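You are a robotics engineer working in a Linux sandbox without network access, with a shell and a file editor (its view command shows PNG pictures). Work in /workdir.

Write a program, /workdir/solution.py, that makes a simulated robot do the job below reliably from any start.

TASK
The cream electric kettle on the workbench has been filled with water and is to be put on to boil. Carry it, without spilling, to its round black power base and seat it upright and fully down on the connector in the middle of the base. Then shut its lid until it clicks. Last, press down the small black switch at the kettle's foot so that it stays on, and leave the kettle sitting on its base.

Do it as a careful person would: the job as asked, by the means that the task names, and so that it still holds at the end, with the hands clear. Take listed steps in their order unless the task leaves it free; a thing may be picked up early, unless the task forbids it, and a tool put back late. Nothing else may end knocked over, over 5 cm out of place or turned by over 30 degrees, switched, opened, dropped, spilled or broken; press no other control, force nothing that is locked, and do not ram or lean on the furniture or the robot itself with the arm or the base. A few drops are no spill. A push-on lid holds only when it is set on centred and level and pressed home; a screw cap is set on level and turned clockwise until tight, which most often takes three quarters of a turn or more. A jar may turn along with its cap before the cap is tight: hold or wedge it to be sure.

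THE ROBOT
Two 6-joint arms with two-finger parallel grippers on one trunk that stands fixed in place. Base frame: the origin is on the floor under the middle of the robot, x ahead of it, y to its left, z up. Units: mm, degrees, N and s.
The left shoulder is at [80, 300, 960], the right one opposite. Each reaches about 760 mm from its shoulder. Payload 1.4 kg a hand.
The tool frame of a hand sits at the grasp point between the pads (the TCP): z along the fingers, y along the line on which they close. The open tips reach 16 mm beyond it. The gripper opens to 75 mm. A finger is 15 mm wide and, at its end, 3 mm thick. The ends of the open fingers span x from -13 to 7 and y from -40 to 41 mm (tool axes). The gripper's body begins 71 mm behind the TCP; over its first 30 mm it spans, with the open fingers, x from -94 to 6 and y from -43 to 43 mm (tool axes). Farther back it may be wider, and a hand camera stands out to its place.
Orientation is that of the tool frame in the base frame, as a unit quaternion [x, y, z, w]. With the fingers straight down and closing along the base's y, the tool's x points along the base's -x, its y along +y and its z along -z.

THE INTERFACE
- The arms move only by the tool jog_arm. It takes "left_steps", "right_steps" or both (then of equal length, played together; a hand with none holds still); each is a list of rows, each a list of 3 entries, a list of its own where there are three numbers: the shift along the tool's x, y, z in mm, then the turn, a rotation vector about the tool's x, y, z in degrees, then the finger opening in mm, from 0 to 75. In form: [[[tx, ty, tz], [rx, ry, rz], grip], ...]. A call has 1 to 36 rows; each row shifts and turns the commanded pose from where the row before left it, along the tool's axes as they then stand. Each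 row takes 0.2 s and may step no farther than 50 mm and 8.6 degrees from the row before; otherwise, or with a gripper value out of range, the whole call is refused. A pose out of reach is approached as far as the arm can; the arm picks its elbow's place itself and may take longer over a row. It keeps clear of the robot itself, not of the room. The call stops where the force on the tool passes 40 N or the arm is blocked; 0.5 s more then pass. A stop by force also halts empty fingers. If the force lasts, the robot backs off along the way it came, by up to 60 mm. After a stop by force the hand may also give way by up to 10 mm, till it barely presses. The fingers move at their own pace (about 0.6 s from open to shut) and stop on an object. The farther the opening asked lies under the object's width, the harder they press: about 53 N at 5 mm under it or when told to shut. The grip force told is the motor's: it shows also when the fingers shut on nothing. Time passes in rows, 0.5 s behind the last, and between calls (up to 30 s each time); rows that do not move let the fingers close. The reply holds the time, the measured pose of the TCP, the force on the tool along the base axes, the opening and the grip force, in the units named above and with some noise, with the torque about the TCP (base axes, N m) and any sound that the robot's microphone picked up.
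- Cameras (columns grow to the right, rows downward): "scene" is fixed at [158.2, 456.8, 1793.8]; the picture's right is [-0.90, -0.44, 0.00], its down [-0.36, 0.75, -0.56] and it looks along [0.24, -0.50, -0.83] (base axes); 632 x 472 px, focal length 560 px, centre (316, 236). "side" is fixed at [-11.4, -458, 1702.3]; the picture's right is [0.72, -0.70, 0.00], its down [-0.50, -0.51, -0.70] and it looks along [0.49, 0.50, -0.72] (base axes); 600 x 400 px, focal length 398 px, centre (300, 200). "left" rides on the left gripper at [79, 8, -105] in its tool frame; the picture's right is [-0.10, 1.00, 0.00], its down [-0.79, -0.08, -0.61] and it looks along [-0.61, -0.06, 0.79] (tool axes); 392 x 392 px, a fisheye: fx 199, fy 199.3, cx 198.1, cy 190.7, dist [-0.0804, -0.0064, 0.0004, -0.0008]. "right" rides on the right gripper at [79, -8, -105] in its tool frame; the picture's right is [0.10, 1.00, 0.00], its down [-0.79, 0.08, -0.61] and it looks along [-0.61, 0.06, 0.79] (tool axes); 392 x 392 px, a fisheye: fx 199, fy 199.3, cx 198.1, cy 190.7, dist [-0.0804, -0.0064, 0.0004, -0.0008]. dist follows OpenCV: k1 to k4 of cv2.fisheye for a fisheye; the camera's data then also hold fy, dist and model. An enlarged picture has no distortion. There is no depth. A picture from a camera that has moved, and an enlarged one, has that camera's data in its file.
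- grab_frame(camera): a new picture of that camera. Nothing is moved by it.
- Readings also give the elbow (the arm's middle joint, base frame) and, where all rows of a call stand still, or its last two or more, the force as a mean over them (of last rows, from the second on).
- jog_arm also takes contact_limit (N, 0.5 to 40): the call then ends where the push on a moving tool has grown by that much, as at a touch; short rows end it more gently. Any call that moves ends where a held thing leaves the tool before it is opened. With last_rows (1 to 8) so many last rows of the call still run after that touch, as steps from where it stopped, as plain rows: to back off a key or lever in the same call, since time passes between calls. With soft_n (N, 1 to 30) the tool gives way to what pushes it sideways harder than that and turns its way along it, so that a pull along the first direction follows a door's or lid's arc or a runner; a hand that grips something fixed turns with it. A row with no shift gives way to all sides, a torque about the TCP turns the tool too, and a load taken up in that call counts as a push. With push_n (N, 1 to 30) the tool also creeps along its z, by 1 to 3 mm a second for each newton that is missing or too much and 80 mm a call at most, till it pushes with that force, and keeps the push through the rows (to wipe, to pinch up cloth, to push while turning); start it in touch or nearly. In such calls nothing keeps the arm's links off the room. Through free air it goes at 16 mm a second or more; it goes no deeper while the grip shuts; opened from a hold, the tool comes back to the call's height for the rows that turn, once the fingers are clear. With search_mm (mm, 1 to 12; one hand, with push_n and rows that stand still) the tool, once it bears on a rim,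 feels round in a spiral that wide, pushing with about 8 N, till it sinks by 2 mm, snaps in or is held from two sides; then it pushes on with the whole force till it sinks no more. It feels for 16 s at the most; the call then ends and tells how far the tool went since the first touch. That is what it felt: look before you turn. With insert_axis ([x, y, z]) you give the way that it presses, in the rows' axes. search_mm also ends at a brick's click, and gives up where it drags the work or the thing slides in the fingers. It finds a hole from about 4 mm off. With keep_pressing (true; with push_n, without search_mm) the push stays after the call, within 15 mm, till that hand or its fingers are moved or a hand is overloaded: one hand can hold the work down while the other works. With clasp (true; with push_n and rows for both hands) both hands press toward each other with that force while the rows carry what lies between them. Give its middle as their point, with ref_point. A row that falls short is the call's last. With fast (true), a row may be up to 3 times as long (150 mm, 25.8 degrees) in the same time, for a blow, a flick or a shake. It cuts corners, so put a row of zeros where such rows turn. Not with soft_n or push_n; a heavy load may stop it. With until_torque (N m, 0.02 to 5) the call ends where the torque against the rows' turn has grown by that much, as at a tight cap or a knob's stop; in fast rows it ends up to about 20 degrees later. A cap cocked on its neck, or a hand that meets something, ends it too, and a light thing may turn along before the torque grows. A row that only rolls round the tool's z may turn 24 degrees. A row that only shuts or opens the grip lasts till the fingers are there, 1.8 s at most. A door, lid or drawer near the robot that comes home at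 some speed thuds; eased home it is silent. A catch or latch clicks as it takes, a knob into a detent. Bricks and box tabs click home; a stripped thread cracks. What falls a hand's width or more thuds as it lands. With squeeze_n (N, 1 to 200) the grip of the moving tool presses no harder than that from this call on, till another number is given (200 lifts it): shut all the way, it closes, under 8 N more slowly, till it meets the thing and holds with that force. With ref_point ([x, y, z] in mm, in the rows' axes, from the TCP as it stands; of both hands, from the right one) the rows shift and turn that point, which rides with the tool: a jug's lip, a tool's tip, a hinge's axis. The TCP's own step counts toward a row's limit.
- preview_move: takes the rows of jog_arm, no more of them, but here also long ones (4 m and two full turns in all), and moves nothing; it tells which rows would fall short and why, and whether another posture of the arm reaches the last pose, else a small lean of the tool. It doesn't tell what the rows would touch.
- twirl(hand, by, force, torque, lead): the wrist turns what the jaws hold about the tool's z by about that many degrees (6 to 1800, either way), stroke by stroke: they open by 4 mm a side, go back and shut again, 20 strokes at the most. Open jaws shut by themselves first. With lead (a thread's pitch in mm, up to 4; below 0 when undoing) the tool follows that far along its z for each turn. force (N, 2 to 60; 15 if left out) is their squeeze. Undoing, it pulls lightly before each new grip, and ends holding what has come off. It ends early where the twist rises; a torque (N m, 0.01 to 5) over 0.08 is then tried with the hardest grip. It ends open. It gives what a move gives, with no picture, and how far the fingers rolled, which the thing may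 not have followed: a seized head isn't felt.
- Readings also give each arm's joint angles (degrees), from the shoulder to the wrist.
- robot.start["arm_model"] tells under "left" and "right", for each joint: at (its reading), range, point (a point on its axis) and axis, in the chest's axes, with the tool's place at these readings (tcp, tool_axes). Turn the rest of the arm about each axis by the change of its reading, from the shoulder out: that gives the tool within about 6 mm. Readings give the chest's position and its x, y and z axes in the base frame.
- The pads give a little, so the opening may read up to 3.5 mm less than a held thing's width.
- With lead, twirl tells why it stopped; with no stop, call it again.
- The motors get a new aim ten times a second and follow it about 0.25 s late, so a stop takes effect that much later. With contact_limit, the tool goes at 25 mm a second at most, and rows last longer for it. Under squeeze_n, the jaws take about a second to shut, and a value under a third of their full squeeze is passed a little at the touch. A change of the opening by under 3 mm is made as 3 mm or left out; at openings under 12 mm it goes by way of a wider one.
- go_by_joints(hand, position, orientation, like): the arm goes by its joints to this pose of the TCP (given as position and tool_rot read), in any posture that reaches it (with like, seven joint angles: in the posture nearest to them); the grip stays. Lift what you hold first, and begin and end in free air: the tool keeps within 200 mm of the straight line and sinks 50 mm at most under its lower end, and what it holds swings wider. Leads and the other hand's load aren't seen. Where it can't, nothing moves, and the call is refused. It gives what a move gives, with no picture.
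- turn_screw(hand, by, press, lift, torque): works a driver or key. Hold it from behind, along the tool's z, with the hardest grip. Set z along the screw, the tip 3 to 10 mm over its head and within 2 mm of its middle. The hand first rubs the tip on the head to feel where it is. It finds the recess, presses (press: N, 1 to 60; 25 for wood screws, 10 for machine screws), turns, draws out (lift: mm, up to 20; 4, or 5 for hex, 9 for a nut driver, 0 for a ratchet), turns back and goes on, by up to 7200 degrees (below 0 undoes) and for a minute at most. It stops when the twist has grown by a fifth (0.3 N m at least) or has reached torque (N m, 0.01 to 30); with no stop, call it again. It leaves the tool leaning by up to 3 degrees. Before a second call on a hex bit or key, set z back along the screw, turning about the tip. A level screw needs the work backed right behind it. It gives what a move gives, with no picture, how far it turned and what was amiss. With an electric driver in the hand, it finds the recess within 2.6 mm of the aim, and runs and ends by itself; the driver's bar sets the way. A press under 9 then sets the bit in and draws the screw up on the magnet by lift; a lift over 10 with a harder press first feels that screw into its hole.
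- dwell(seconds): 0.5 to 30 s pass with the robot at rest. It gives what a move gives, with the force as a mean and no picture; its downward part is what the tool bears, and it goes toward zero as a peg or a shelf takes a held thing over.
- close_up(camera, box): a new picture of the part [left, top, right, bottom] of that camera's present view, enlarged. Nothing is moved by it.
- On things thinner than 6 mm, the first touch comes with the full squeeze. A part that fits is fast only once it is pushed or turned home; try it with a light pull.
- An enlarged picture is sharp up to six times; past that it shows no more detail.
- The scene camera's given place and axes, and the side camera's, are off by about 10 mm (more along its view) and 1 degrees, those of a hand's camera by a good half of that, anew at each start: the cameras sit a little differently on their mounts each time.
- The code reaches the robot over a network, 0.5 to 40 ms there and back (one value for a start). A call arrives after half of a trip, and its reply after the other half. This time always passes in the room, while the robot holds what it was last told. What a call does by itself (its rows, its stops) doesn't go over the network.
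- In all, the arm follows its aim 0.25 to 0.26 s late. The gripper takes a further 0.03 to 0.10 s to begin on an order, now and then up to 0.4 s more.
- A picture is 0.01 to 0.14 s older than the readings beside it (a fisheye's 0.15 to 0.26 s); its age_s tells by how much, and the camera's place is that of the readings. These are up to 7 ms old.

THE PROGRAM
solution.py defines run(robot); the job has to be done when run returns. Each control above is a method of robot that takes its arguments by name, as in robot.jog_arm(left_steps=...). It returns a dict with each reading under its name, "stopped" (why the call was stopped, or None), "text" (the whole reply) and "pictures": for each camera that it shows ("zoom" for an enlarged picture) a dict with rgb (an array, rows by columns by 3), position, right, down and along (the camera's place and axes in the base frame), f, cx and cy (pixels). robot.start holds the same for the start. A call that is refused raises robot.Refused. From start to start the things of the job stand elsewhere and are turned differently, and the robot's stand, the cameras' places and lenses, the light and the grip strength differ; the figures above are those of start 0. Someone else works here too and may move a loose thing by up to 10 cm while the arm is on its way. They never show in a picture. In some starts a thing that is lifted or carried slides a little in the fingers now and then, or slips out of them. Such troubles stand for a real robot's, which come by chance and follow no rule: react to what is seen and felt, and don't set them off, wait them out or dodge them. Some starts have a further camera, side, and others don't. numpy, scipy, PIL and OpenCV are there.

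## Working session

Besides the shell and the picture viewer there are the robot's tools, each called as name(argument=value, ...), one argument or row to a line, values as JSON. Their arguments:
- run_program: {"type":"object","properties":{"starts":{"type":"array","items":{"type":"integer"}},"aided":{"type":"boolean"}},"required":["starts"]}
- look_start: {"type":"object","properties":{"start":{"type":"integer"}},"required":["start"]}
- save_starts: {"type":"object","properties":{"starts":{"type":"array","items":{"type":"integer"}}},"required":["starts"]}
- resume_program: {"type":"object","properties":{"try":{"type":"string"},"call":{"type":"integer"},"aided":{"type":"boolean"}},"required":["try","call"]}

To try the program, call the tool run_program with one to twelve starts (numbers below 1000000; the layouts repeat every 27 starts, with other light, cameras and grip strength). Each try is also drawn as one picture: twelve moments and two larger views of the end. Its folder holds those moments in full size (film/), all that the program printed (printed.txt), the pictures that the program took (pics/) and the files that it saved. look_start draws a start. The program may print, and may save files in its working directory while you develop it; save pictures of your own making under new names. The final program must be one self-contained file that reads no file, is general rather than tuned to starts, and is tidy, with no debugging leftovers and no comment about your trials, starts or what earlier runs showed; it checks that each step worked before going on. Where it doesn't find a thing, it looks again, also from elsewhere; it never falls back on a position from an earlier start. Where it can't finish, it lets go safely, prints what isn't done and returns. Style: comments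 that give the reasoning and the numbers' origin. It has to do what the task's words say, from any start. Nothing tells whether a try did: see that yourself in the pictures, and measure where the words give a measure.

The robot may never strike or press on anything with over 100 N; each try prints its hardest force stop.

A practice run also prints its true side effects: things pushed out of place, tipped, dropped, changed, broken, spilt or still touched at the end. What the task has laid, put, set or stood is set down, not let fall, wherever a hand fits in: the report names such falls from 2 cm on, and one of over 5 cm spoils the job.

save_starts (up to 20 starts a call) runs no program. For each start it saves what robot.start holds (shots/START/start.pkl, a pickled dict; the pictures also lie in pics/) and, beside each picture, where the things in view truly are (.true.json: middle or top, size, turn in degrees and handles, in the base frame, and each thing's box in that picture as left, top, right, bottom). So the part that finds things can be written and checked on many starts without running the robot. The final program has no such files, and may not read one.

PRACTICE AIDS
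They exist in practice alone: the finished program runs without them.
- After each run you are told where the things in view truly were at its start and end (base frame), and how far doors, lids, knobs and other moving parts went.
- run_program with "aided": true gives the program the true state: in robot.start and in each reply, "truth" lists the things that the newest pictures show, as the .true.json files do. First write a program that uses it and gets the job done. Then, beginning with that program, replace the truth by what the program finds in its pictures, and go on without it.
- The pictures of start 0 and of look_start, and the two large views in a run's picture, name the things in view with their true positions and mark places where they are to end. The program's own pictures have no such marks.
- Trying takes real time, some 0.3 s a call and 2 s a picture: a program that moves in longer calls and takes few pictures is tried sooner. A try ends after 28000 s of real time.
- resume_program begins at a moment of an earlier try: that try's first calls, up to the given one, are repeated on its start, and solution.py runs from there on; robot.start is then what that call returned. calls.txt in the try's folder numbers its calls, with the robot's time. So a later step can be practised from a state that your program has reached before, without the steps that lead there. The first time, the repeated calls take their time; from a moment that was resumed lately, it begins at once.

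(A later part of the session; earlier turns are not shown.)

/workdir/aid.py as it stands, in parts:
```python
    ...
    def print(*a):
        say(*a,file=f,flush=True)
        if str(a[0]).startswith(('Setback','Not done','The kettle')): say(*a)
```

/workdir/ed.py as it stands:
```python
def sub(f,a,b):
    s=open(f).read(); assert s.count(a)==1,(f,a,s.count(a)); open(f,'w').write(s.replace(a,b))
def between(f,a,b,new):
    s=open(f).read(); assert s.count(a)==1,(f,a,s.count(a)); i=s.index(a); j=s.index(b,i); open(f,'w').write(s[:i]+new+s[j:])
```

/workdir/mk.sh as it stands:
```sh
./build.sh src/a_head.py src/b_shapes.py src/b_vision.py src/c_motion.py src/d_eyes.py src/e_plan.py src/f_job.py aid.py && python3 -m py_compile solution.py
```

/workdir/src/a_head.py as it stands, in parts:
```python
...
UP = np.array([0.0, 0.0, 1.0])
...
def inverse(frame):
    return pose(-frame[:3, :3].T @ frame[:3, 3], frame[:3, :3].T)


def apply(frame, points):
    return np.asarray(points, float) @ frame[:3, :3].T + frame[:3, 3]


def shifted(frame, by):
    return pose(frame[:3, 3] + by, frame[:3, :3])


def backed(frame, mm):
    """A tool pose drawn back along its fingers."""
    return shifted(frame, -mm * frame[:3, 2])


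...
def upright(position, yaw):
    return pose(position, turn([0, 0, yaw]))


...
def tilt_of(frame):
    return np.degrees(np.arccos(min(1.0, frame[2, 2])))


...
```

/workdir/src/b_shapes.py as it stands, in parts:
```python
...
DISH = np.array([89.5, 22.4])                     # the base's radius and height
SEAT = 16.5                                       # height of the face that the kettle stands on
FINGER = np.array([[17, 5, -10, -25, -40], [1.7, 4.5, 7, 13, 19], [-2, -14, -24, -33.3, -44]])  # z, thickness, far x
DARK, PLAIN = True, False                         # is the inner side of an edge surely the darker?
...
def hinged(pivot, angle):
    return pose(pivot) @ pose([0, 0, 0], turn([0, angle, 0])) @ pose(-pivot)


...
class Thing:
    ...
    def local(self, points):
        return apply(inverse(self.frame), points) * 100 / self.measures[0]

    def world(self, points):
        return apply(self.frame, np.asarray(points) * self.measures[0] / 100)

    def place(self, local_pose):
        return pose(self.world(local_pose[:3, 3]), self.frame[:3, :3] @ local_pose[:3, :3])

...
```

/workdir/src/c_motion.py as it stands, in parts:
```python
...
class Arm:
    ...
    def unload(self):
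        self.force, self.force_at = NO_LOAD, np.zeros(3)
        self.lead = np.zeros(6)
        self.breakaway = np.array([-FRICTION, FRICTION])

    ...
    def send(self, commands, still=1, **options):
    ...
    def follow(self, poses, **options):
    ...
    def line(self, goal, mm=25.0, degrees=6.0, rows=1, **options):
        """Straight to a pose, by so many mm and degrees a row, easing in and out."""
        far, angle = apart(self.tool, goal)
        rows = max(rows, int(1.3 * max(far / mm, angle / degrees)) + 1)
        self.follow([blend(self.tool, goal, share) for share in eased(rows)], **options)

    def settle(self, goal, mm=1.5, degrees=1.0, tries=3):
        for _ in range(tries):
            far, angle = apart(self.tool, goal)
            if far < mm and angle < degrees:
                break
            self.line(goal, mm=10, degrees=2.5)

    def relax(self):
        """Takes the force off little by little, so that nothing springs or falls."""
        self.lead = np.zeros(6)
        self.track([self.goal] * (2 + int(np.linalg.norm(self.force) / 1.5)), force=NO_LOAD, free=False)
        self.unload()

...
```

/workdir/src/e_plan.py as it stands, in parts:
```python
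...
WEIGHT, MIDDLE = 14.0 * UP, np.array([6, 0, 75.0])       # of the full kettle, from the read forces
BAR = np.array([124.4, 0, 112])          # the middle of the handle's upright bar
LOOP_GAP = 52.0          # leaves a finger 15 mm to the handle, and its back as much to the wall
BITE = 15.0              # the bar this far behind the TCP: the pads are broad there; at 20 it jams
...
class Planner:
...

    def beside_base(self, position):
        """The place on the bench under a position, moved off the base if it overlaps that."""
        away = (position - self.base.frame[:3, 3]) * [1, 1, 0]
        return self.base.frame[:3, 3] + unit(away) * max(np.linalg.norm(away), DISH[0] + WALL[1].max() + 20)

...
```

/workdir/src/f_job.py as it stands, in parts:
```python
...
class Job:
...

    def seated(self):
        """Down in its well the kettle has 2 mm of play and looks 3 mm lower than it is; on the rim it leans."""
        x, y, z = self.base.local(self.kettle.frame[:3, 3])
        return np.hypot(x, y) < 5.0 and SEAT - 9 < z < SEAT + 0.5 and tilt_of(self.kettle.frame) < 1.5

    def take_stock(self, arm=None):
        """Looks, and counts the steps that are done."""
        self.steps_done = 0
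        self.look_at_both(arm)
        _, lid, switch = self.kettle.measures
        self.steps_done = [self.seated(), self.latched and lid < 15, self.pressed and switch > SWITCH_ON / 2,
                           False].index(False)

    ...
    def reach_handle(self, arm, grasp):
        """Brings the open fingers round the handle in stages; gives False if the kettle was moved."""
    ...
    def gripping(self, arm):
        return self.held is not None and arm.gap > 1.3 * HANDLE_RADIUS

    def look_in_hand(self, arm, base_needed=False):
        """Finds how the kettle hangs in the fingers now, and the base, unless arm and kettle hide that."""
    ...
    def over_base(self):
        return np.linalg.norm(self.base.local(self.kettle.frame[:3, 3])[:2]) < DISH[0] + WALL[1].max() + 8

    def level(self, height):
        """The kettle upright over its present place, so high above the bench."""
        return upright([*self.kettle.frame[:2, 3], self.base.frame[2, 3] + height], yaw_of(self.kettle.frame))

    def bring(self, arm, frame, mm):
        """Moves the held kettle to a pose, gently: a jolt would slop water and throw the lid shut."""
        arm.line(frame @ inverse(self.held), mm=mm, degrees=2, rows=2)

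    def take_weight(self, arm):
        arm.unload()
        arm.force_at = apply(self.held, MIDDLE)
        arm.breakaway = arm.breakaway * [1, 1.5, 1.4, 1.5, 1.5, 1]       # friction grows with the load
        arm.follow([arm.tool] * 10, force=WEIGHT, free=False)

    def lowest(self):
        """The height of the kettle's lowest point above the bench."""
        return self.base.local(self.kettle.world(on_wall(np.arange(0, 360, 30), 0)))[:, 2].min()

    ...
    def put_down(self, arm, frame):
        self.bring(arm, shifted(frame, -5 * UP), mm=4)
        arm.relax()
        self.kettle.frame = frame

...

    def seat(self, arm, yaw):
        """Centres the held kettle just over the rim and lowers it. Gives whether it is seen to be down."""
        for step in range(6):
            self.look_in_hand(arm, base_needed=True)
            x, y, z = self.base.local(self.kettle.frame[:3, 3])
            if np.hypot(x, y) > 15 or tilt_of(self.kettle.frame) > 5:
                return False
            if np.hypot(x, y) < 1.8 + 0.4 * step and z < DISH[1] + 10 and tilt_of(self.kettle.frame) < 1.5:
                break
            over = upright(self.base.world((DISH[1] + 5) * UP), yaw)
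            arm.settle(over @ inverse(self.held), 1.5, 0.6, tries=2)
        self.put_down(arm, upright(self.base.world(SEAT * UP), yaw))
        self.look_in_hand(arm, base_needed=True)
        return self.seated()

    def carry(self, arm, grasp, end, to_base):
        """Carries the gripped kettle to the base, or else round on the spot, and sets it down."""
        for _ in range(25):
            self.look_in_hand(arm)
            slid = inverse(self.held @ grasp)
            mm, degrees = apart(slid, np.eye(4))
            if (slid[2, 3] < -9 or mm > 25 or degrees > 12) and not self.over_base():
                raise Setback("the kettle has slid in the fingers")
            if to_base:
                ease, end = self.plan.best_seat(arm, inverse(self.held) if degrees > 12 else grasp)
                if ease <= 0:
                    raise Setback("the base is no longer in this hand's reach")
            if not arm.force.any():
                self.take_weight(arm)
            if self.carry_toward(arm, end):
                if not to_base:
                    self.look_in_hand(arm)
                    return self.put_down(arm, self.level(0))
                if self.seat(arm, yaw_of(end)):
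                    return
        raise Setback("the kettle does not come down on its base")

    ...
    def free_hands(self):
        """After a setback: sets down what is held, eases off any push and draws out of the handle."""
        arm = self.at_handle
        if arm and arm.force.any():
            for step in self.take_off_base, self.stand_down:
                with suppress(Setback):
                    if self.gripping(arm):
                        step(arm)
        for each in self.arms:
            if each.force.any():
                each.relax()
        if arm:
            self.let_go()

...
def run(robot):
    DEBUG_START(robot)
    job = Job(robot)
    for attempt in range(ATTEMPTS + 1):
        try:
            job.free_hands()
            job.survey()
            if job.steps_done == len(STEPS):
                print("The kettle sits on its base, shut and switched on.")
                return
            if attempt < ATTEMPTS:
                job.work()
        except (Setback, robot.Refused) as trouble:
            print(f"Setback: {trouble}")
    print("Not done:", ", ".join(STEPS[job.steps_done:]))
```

resume_program(
  try="020_start11",
  call=75,
  aided=true,
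)

```text
start 11: the program ran to its end; ended at 93 s after 10 calls; force stops 0; side effects: kettle is still touched; picture: runs/021_start11/film.png
truly, at the start (base frame, mm): kettle middle [546.0, 32.0, 954.0], turned -90.0 degrees; kettle base top [596.0, -199.0, 873.0], turned -2.0 degrees; kettle lid middle [547.0, 11.0, 1113.0], turned to 81.9 degrees (shut 0.0, open 82.0); kettle switch middle [450.0, 8.0, 878.0], turned to -0.0 degrees (shut 0.0, open 14.0); plastic sheet middle [480.0, 274.0, 857.0], turned -90.0 degrees; blister mould middle [479.0, 419.0, 860.0], turned -90.0 degrees; kettle base middle [596.0, -199.0, 868.0], turned 178.0 degrees; radio middle [556.0, -466.0, 952.0], turned -90.0 degrees; tea drawer middle [568.0, -336.0, 721.0], slid to 0.0 (shut 0.0, open 330.0); radio volume knob middle [505.0, -518.0, 912.0], turned to 0.0 degrees (shut 0.0, open 270.0); scenery drawer middle [564.0, 194.0, 721.0], slid to 0.0 (shut 0.0, open 330.0); radio tuning knob middle [506.0, -565.0, 912.0], turned to 0.0 degrees (shut 0.0, open 270.0); filament spool middle [488.0, 584.0, 889.0], turned 120.0 degrees; battery charger volts knob middle [709.0, -383.0, 934.0], turned to 0.0 degrees (shut 0.0, open 270.0); vacuum former middle [740.0, 275.0, 902.0], turned -90.0 degrees; battery charger amps knob middle [710.0, -468.0, 934.0], turned to 0.0 degrees (shut 0.0, open 270.0)
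truly, at the end (base frame, mm): kettle middle [577.0, -232.0, 977.0], turned -166.0 degrees; kettle base top [599.0, -213.0, 873.0], turned 5.0 degrees; kettle lid middle [567.0, -243.0, 1136.0], turned to 81.8 degrees (shut 0.0, open 82.0); kettle switch middle [525.0, -141.0, 908.0], turned to 0.0 degrees (shut 0.0, open 14.0); kettle base middle [599.0, -213.0, 868.0], turned -175.0 degrees; radio middle [556.0, -466.0, 952.0], turned -90.0 degrees; battery charger volts knob middle [709.0, -383.0, 934.0], turned to 0.0 degrees (shut 0.0, open 270.0); radio volume knob middle [505.0, -518.0, 912.0], turned to 0.0 degrees (shut 0.0, open 270.0); tea drawer middle [568.0, -336.0, 721.0], slid to 0.0 (shut 0.0, open 330.0); battery charger amps knob middle [710.0, -468.0, 934.0], turned to 0.0 degrees (shut 0.0, open 270.0); radio tuning knob middle [506.0, -565.0, 912.0], turned to 0.0 degrees (shut 0.0, open 270.0); battery charger middle [800.0, -424.0, 941.0], turned -90.0 degrees
truly, parts that move: kettle lid turns from 0 (shut) to 82 (open) degrees: 81.9 at the start, 81.7 to 81.9 on the way, 81.8 at the end; kettle switch turns from 0 (shut) to 14 (open) degrees: -0 at the start, -0 to -0 on the way, 0 at the end; tea drawer slides from 0 (shut) to 330 (open) mm: 0 at the start, 0 to 0 on the way, 0 at the end; radio volume knob turns from 0 (shut) to 270 (open) degrees: 0 at the start, 0 to 0 on the way, 0 at the end; scenery drawer slides from 0 (shut) to 330 (open) mm: 0 at the start, 0 to 0 on the way, 0 at the end; radio tuning knob turns from 0 (shut) to 270 (open) degrees: 0 at the start, 0 to 0 on the way, 0 at the end; battery charger volts knob turns from 0 (shut) to 270 (open) degrees: 0 at the start, 0 to 0 on the way, 0 at the end; battery charger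 amps knob turns from 0 (shut) to 270 (open) degrees: 0 at the start, 0 to 0 on the way, 0 at the end
[-3.8  1.3] 103.0 [ 596. -199.]
[-2.2 -0.7] 102.0 [ 596. -199.]
[ 0.8 -4.3] 102.0 [ 596. -199.]
[ 2.8 -6. ] 104.0 [ 596. -199.]
[ 3.8 -7.7] 105.0 [ 596. -201.]
[ 3.5 -9. ] 106.0 [ 597. -202.]
[ 4.2 -9. ] 106.0 [ 597. -204.]
[ 5.2 -9. ] 107.0 [ 598. -207.]
[ 5.8 -9.4] 108.0 [ 598. -209.]
[  6.8 -11. ] 109.0 [ 599. -211.]
[  7.8 -11.4] 109.0 [ 599. -213.]
```

```bash
cd /workdir && python3 - <<'E'
from ed import *
f='src/f_job.py'
between(f,'    def seated(self):','    def take_stock','''    def seated(self, within=PLAY + 2):
        """Is it down in the well? There it looks 3 mm lower than it is; on the rim it is higher and leans."""
        x, y, z = self.base.local(self.kettle.frame[:3, 3])
        return np.hypot(x, y) < within and SEAT - 9 < z < SEAT + 1.5 and tilt_of(self.kettle.frame) < 2

''')
between(f,'    def seat(self, arm, yaw):','    def carry(self','''    def hover(self, arm, aim, yaw):
        """Brings the held kettle over a point of the base, just above the rim. Gives False if it slips."""
        for step in range(6):
            self.look_in_hand(arm, base_needed=True)
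            x, y, z = self.base.local(self.kettle.frame[:3, 3]) - aim
            if np.hypot(x, y) > 15 or tilt_of(self.kettle.frame) > 5:
                return False
            if np.hypot(x, y) < 1.8 + 0.4 * step and z < 16 and tilt_of(self.kettle.frame) < 1.5:
                break
            arm.settle(upright(self.base.world(aim + 11 * UP), yaw) @ inverse(self.held), 1.5, 0.6, tries=2)
        return True

    def seat(self, arm, yaw):
        """Lowers the kettle into the base, anew if it lands off centre. Gives whether it is seen to be down."""
        aim = SEAT * UP
        for within in (3.0, 4.0, PLAY):
            if not arm.force.any():
                aim = aim - 0.7 * self.base.local(self.kettle.frame[:3, 3]) * [1, 1, 0]
                self.take_weight(arm)
                self.bring(arm, self.level(SEAT + 11), mm=4)
            if not self.hover(arm, aim, yaw):
                return False
            self.put_down(arm, upright(self.base.world(aim), yaw))
            self.look_in_hand(arm, base_needed=True)
            if self.seated(within):
                return True
        return False

''')
sub(f,'''        self.bring(arm, shifted(frame, -5 * UP), mm=4)
        arm.relax()''','''        for _ in range(2):                       # friction may hold the arm up the first time
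            if (arm.tool @ self.held)[2, 3] > frame[2, 3] - 1:
                self.bring(arm, shifted(frame, -5 * UP), mm=4)
        arm.relax()''')
sub(f,'''        if arm and arm.force.any():
            for step in self.take_off_base, self.stand_down:
                with suppress(Setback):
                    if self.gripping(arm):
                        step(arm)
''','''        for step in self.take_off_base, self.stand_down:
            with suppress(Setback):
                if arm and arm.force.any() and self.gripping(arm):
                    step(arm)
''')
sub('src/b_shapes.py','''SEAT = 16.5                                       # height of the face that the kettle stands on
''','''SEAT, PLAY = 16.5, 5.0                            # its well: the floor's height, the room round the kettle
''')
E
./mk.sh; sed -n '/^def stretches/,/lid and switch/p' src/f_job.py | sed -n '105,270p'
```

```text
        """Finds how the kettle hangs in the fingers now, and the base, unless arm and kettle hide that."""
        if arm.gap > 2.4 * HANDLE_RADIUS:        # the fingers have lost their hold: let them close again
            arm.set_grip(0)
        self.kettle.frame = arm.tool @ self.held
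        if not self.gripping(arm):
            raise Setback("the kettle has slipped out of the fingers")
        self.look_at_both(may_hide=None if base_needed else self.base)
        self.held = inverse(arm.tool) @ self.kettle.frame
        arm.force_at = apply(self.held, MIDDLE)

    def over_base(self):
        return np.linalg.norm(self.base.local(self.kettle.frame[:3, 3])[:2]) < DISH[0] + WALL[1].max() + 8

    def level(self, height):
        """The kettle upright over its present place, so high above the bench."""
        return upright([*self.kettle.frame[:2, 3], self.base.frame[2, 3] + height], yaw_of(self.kettle.frame))

    def bring(self, arm, frame, mm):
        """Moves the held kettle to a pose, gently: a jolt would slop water and throw the lid shut."""
        arm.line(frame @ inverse(self.held), mm=mm, degrees=2, rows=2)

    def take_weight(self, arm):
        arm.unload()
        arm.force_at = apply(self.held, MIDDLE)
        arm.breakaway = arm.breakaway * [1, 1.5, 1.4, 1.5, 1.5, 1]       # friction grows with the load
        arm.follow([arm.tool] * 10, force=WEIGHT, free=False)

    def lowest(self):
        """The height of the kettle's lowest point above the bench."""
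        return self.base.local(self.kettle.world(on_wall(np.arange(0, 360, 30), 0)))[:, 2].min()

    def carry_toward(self, arm, end):
        """One stretch of the way. Gives whether it was the last."""
        start = self.level(CARRY_HEIGHT)
        if self.lowest() < DISH[1] or tilt_of(self.kettle.frame) > 5:
            self.bring(arm, start, mm=6)
            return False
        end = upright([*end[:2, 3], start[2, 3]], yaw_of(end))
        (mm, degrees), left = apart(start, end), stretches(start, end)
        rows = int(max(mm / 12, degrees / 1.8) / left) + 3
        arm.follow([carried(start, end, share / left) @ inverse(self.held) for share in eased(rows)])
        return left == 1

    def put_down(self, arm, frame):
        for _ in range(2):                       # friction may hold the arm up the first time
            if (arm.tool @ self.held)[2, 3] > frame[2, 3] - 1:
                self.bring(arm, shifted(frame, -5 * UP), mm=4)
        arm.relax()
        self.kettle.frame = frame

    def let_go(self):
        arm = self.at_handle
        arm.set_grip(LOOP_GAP)
        self.held = None
        arm.line(backed(arm.tool, CLEAR_OF_BAR), mm=10)
        self.at_handle = None

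    def hover(self, arm, aim, yaw):
        """Brings the held kettle over a point of the base, just above the rim. Gives False if it slips."""
        for step in range(6):
            self.look_in_hand(arm, base_needed=True)
            x, y, z = self.base.local(self.kettle.frame[:3, 3]) - aim
            if np.hypot(x, y) > 15 or tilt_of(self.kettle.frame) > 5:
                return False
            if np.hypot(x, y) < 1.8 + 0.4 * step and z < 16 and tilt_of(self.kettle.frame) < 1.5:
                break
            arm.settle(upright(self.base.world(aim + 11 * UP), yaw) @ inverse(self.held), 1.5, 0.6, tries=2)
        return True

    def seat(self, arm, yaw):
        """Lowers the kettle into the base, anew if it lands off centre. Gives whether it is seen to be down."""
        aim = SEAT * UP
        for within in (3.0, 4.0, PLAY):
            if not arm.force.any():
                aim = aim - 0.7 * self.base.local(self.kettle.frame[:3, 3]) * [1, 1, 0]
                self.take_weight(arm)
                self.bring(arm, self.level(SEAT + 11), mm=4)
            if not self.hover(arm, aim, yaw):
                return False
            self.put_down(arm, upright(self.base.world(aim), yaw))
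            self.look_in_hand(arm, base_needed=True)
            if self.seated(within):
                return True
        return False

    def carry(self, arm, grasp, end, to_base):
        """Carries the gripped kettle to the base, or else round on the spot, and sets it down."""
        for _ in range(25):
            self.look_in_hand(arm)
            slid = inverse(self.held @ grasp)
            mm, degrees = apart(slid, np.eye(4))
            if (slid[2, 3] < -9 or mm > 25 or degrees > 12) and not self.over_base():
                raise Setback("the kettle has slid in the fingers")
            if to_base:
                ease, end = self.plan.best_seat(arm, inverse(self.held) if degrees > 12 else grasp)
                if ease <= 0:
                    raise Setback("the base is no longer in this hand's reach")
            if not arm.force.any():
                self.take_weight(arm)
            if self.carry_toward(arm, end):
                if not to_base:
                    self.look_in_hand(arm)
                    return self.put_down(arm, self.level(0))
                if self.seat(arm, yaw_of(end)):
                    return
        raise Setback("the kettle does not come down on its base")

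    def move_kettle(self):
        leg = self.plan.first_leg()
        arm = leg.arm
        self.travel(self.plan.other(arm), self.plan.lookout(self.plan.other(arm), leg))
        if self.reach_handle(arm, leg.grasp):
            arm.lead = np.zeros(6)
            arm.follow([arm.tool], free=False)
            self.held, self.taken_at = inverse(arm.tool) @ self.kettle.frame, arm.tool
            arm.set_grip(0)
            self.carry(*leg)
            self.let_go()
            self.take_stock()

    def take_off_base(self, arm):
        """Carries the kettle clear of the base just as it hangs, back the way it came."""
        for _ in range(10):
            self.look_in_hand(arm)
            if not self.over_base():
                return
            goal = arm.tool
            if self.lowest() > DISH[1]:
                there = (self.taken_at @ self.held)[:3, 3]
                back = shifted(self.taken_at, self.plan.beside_base(there) - there)
                goal = blend(goal, back, 1 / stretches(goal, back))
            goal[2, 3] = arm.tool[2, 3] + DISH[1] + 7 - self.lowest()
            arm.line(goal, mm=8, degrees=2, rows=3)

    def stand_down(self, arm):
        """Lowers the kettle and leads it upright: let go on its edge, it would roll off like a coin."""
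        arm.line(shifted(arm.tool, -(self.lowest() + 3) * UP), mm=4, rows=2)
        arm.relax()
        for _ in range(3):
            self.look_in_hand(arm)
            if tilt_of(self.kettle.frame) < 2:
                return
            arm.set_grip(0, LOOSE_SQUEEZE)
            arm.line(pose((self.level(0) @ inverse(self.held))[:3, 3], arm.tool[:3, :3]), mm=3, free=False)
            self.held = inverse(arm.tool) @ self.level(0)

    def free_hands(self):
        """After a setback: sets down what is held, eases off any push and draws out of the handle."""
        arm = self.at_handle
        for step in self.take_off_base, self.stand_down:
            with suppress(Setback):
                if arm and arm.force.any() and self.gripping(arm):
                    step(arm)
        for each in self.arms:
            if each.force.any():
                each.relax()
        if arm:
            self.let_go()

    # ------------------------------------------------------------ lid and switch
```

```bash
cd /workdir && python3 - <<'E'
from ed import *
f='src/f_job.py'
sub(f,'''            if not self.over_base():
                return
            goal = arm.tool''','''            if not self.over_base() or self.seated():
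                return
            self.take_weight(arm)
            goal = arm.tool''')
sub(f,'''    def take_weight(self, arm):
        arm.unload()
        arm.force_at = apply(self.held, MIDDLE)
        arm.breakaway = arm.breakaway * [1, 1.5, 1.4, 1.5, 1.5, 1]       # friction grows with the load
        arm.follow([arm.tool] * 10, force=WEIGHT, free=False)''','''    def take_weight(self, arm):
        if not arm.force.any():
            arm.unload()
            arm.force_at = apply(self.held, MIDDLE)
            arm.breakaway = arm.breakaway * [1, 1.5, 1.4, 1.5, 1.5, 1]       # friction grows with the load
            arm.follow([arm.tool] * 10, force=WEIGHT, free=False)''')
sub(f,'''            if not arm.force.any():
                self.take_weight(arm)
            if self.carry_toward''','''            self.take_weight(arm)
            if self.carry_toward''')
sub(f,'''        arm.line(shifted(arm.tool, -(self.lowest() + 3) * UP), mm=4, rows=2)
        arm.relax()
''','''        if arm.force.any():
            arm.line(shifted(arm.tool, (SEAT * self.seated() - self.lowest() - 3) * UP), mm=4, rows=2)
            arm.relax()
''')
sub(f,'if arm and arm.force.any() and self.gripping(arm):','if self.gripping(arm):')
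sub(f,'if self.reach_handle(arm, leg.grasp):','if self.reach_handle(arm, self.plan.levelled(leg.grasp)):')
f='src/e_plan.py'
sub(f,'''    def beside_base(self''','''    def levelled(self, grasp):
        """A grasp with the hand as level and as high as ever, even if the kettle leans on the base's rim."""
        tool = self.kettle.place(grasp)
        low = BAR[2] - self.base.local(tool[:3, 3])[2]
        pitch = np.degrees(np.arcsin(tool[2, 2]) - np.arcsin(grasp[2, 2]))
        return shifted(grasp @ hinged(-BITE * UP, pitch), np.clip(low, 0, 20) * UP)

    def beside_base(self''')
E
cat >> aid.py <<'E'
FAULTS={(546,32):('drop',125),(501,41):('drop',125),(557,29):('slip',70),(597,53):('slip',70),(574,98):('slip',12),(590,24):('base',[60,-70]),(572,81):('base',[-30,25]),(584,60):('kettle',[-70,60]),(504,143):('kettle',[25,25])}
def DEBUG_FAULT(job):
    if 'kettle' not in TRUTH: return
    c=TRUTH['kettle']['centre'];kind,arg=FAULTS.get((round(c[0]),round(c[1])),(None,None));done=[]
    print('FAULT',kind,arg)
    for arm in job.arms:
        def wrap(arm=arm,send=arm.send):
            def new(commands,still=1,**o):
                near=job.held is not None and arm.force.any() and kind in('drop','slip') and np.linalg.norm((job.kettle.frame-job.base.frame)[:2,3])<arg
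                if near and not done and len(commands)>1:
                    done.append(1);print('FAULT NOW');arm.grip=42.0
                    if kind=='drop':
                        send([],3);send([backed(arm.command,b) for b in (15,30,45)]);arm.grip=0.0;return send([],3)
                    send(commands[:1],0);arm.grip=0.0
                send(commands,still,**o)
                if kind=='base' and not done and job.held is not None and arm.force.any() and job.lowest()>20:
                    done.append(1);print('FAULT NOW');job.base.frame=shifted(job.base.frame,[*arg,0])
                if kind=='kettle' and not done and arm.grip==LOOP_GAP and arm.tool[2,3]<1010:
                    done.append(1);print('FAULT NOW');job.kettle.frame=shifted(job.kettle.frame,[*arg,0])@upright([0,0,0],20)
            return new
        arm.send=wrap()
E
sed -i 's/^    job = Job(robot)$/    job = Job(robot)\n    DEBUG_FAULT(job)/' src/f_job.py; ./mk.sh; tail -22 src/f_job.py | head -8
```

```text
        if self.press(arm, self.kettle.place(press), 31):        # more would tip the kettle
            self.kettle.measures[OF_SWITCH] = SWITCH_ON
        self.pressed = True
        arm.line(shifted(backed(arm.tool, 30), 25 * UP), mm=12)


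def run(robot):
    DEBUG_START(robot)
```

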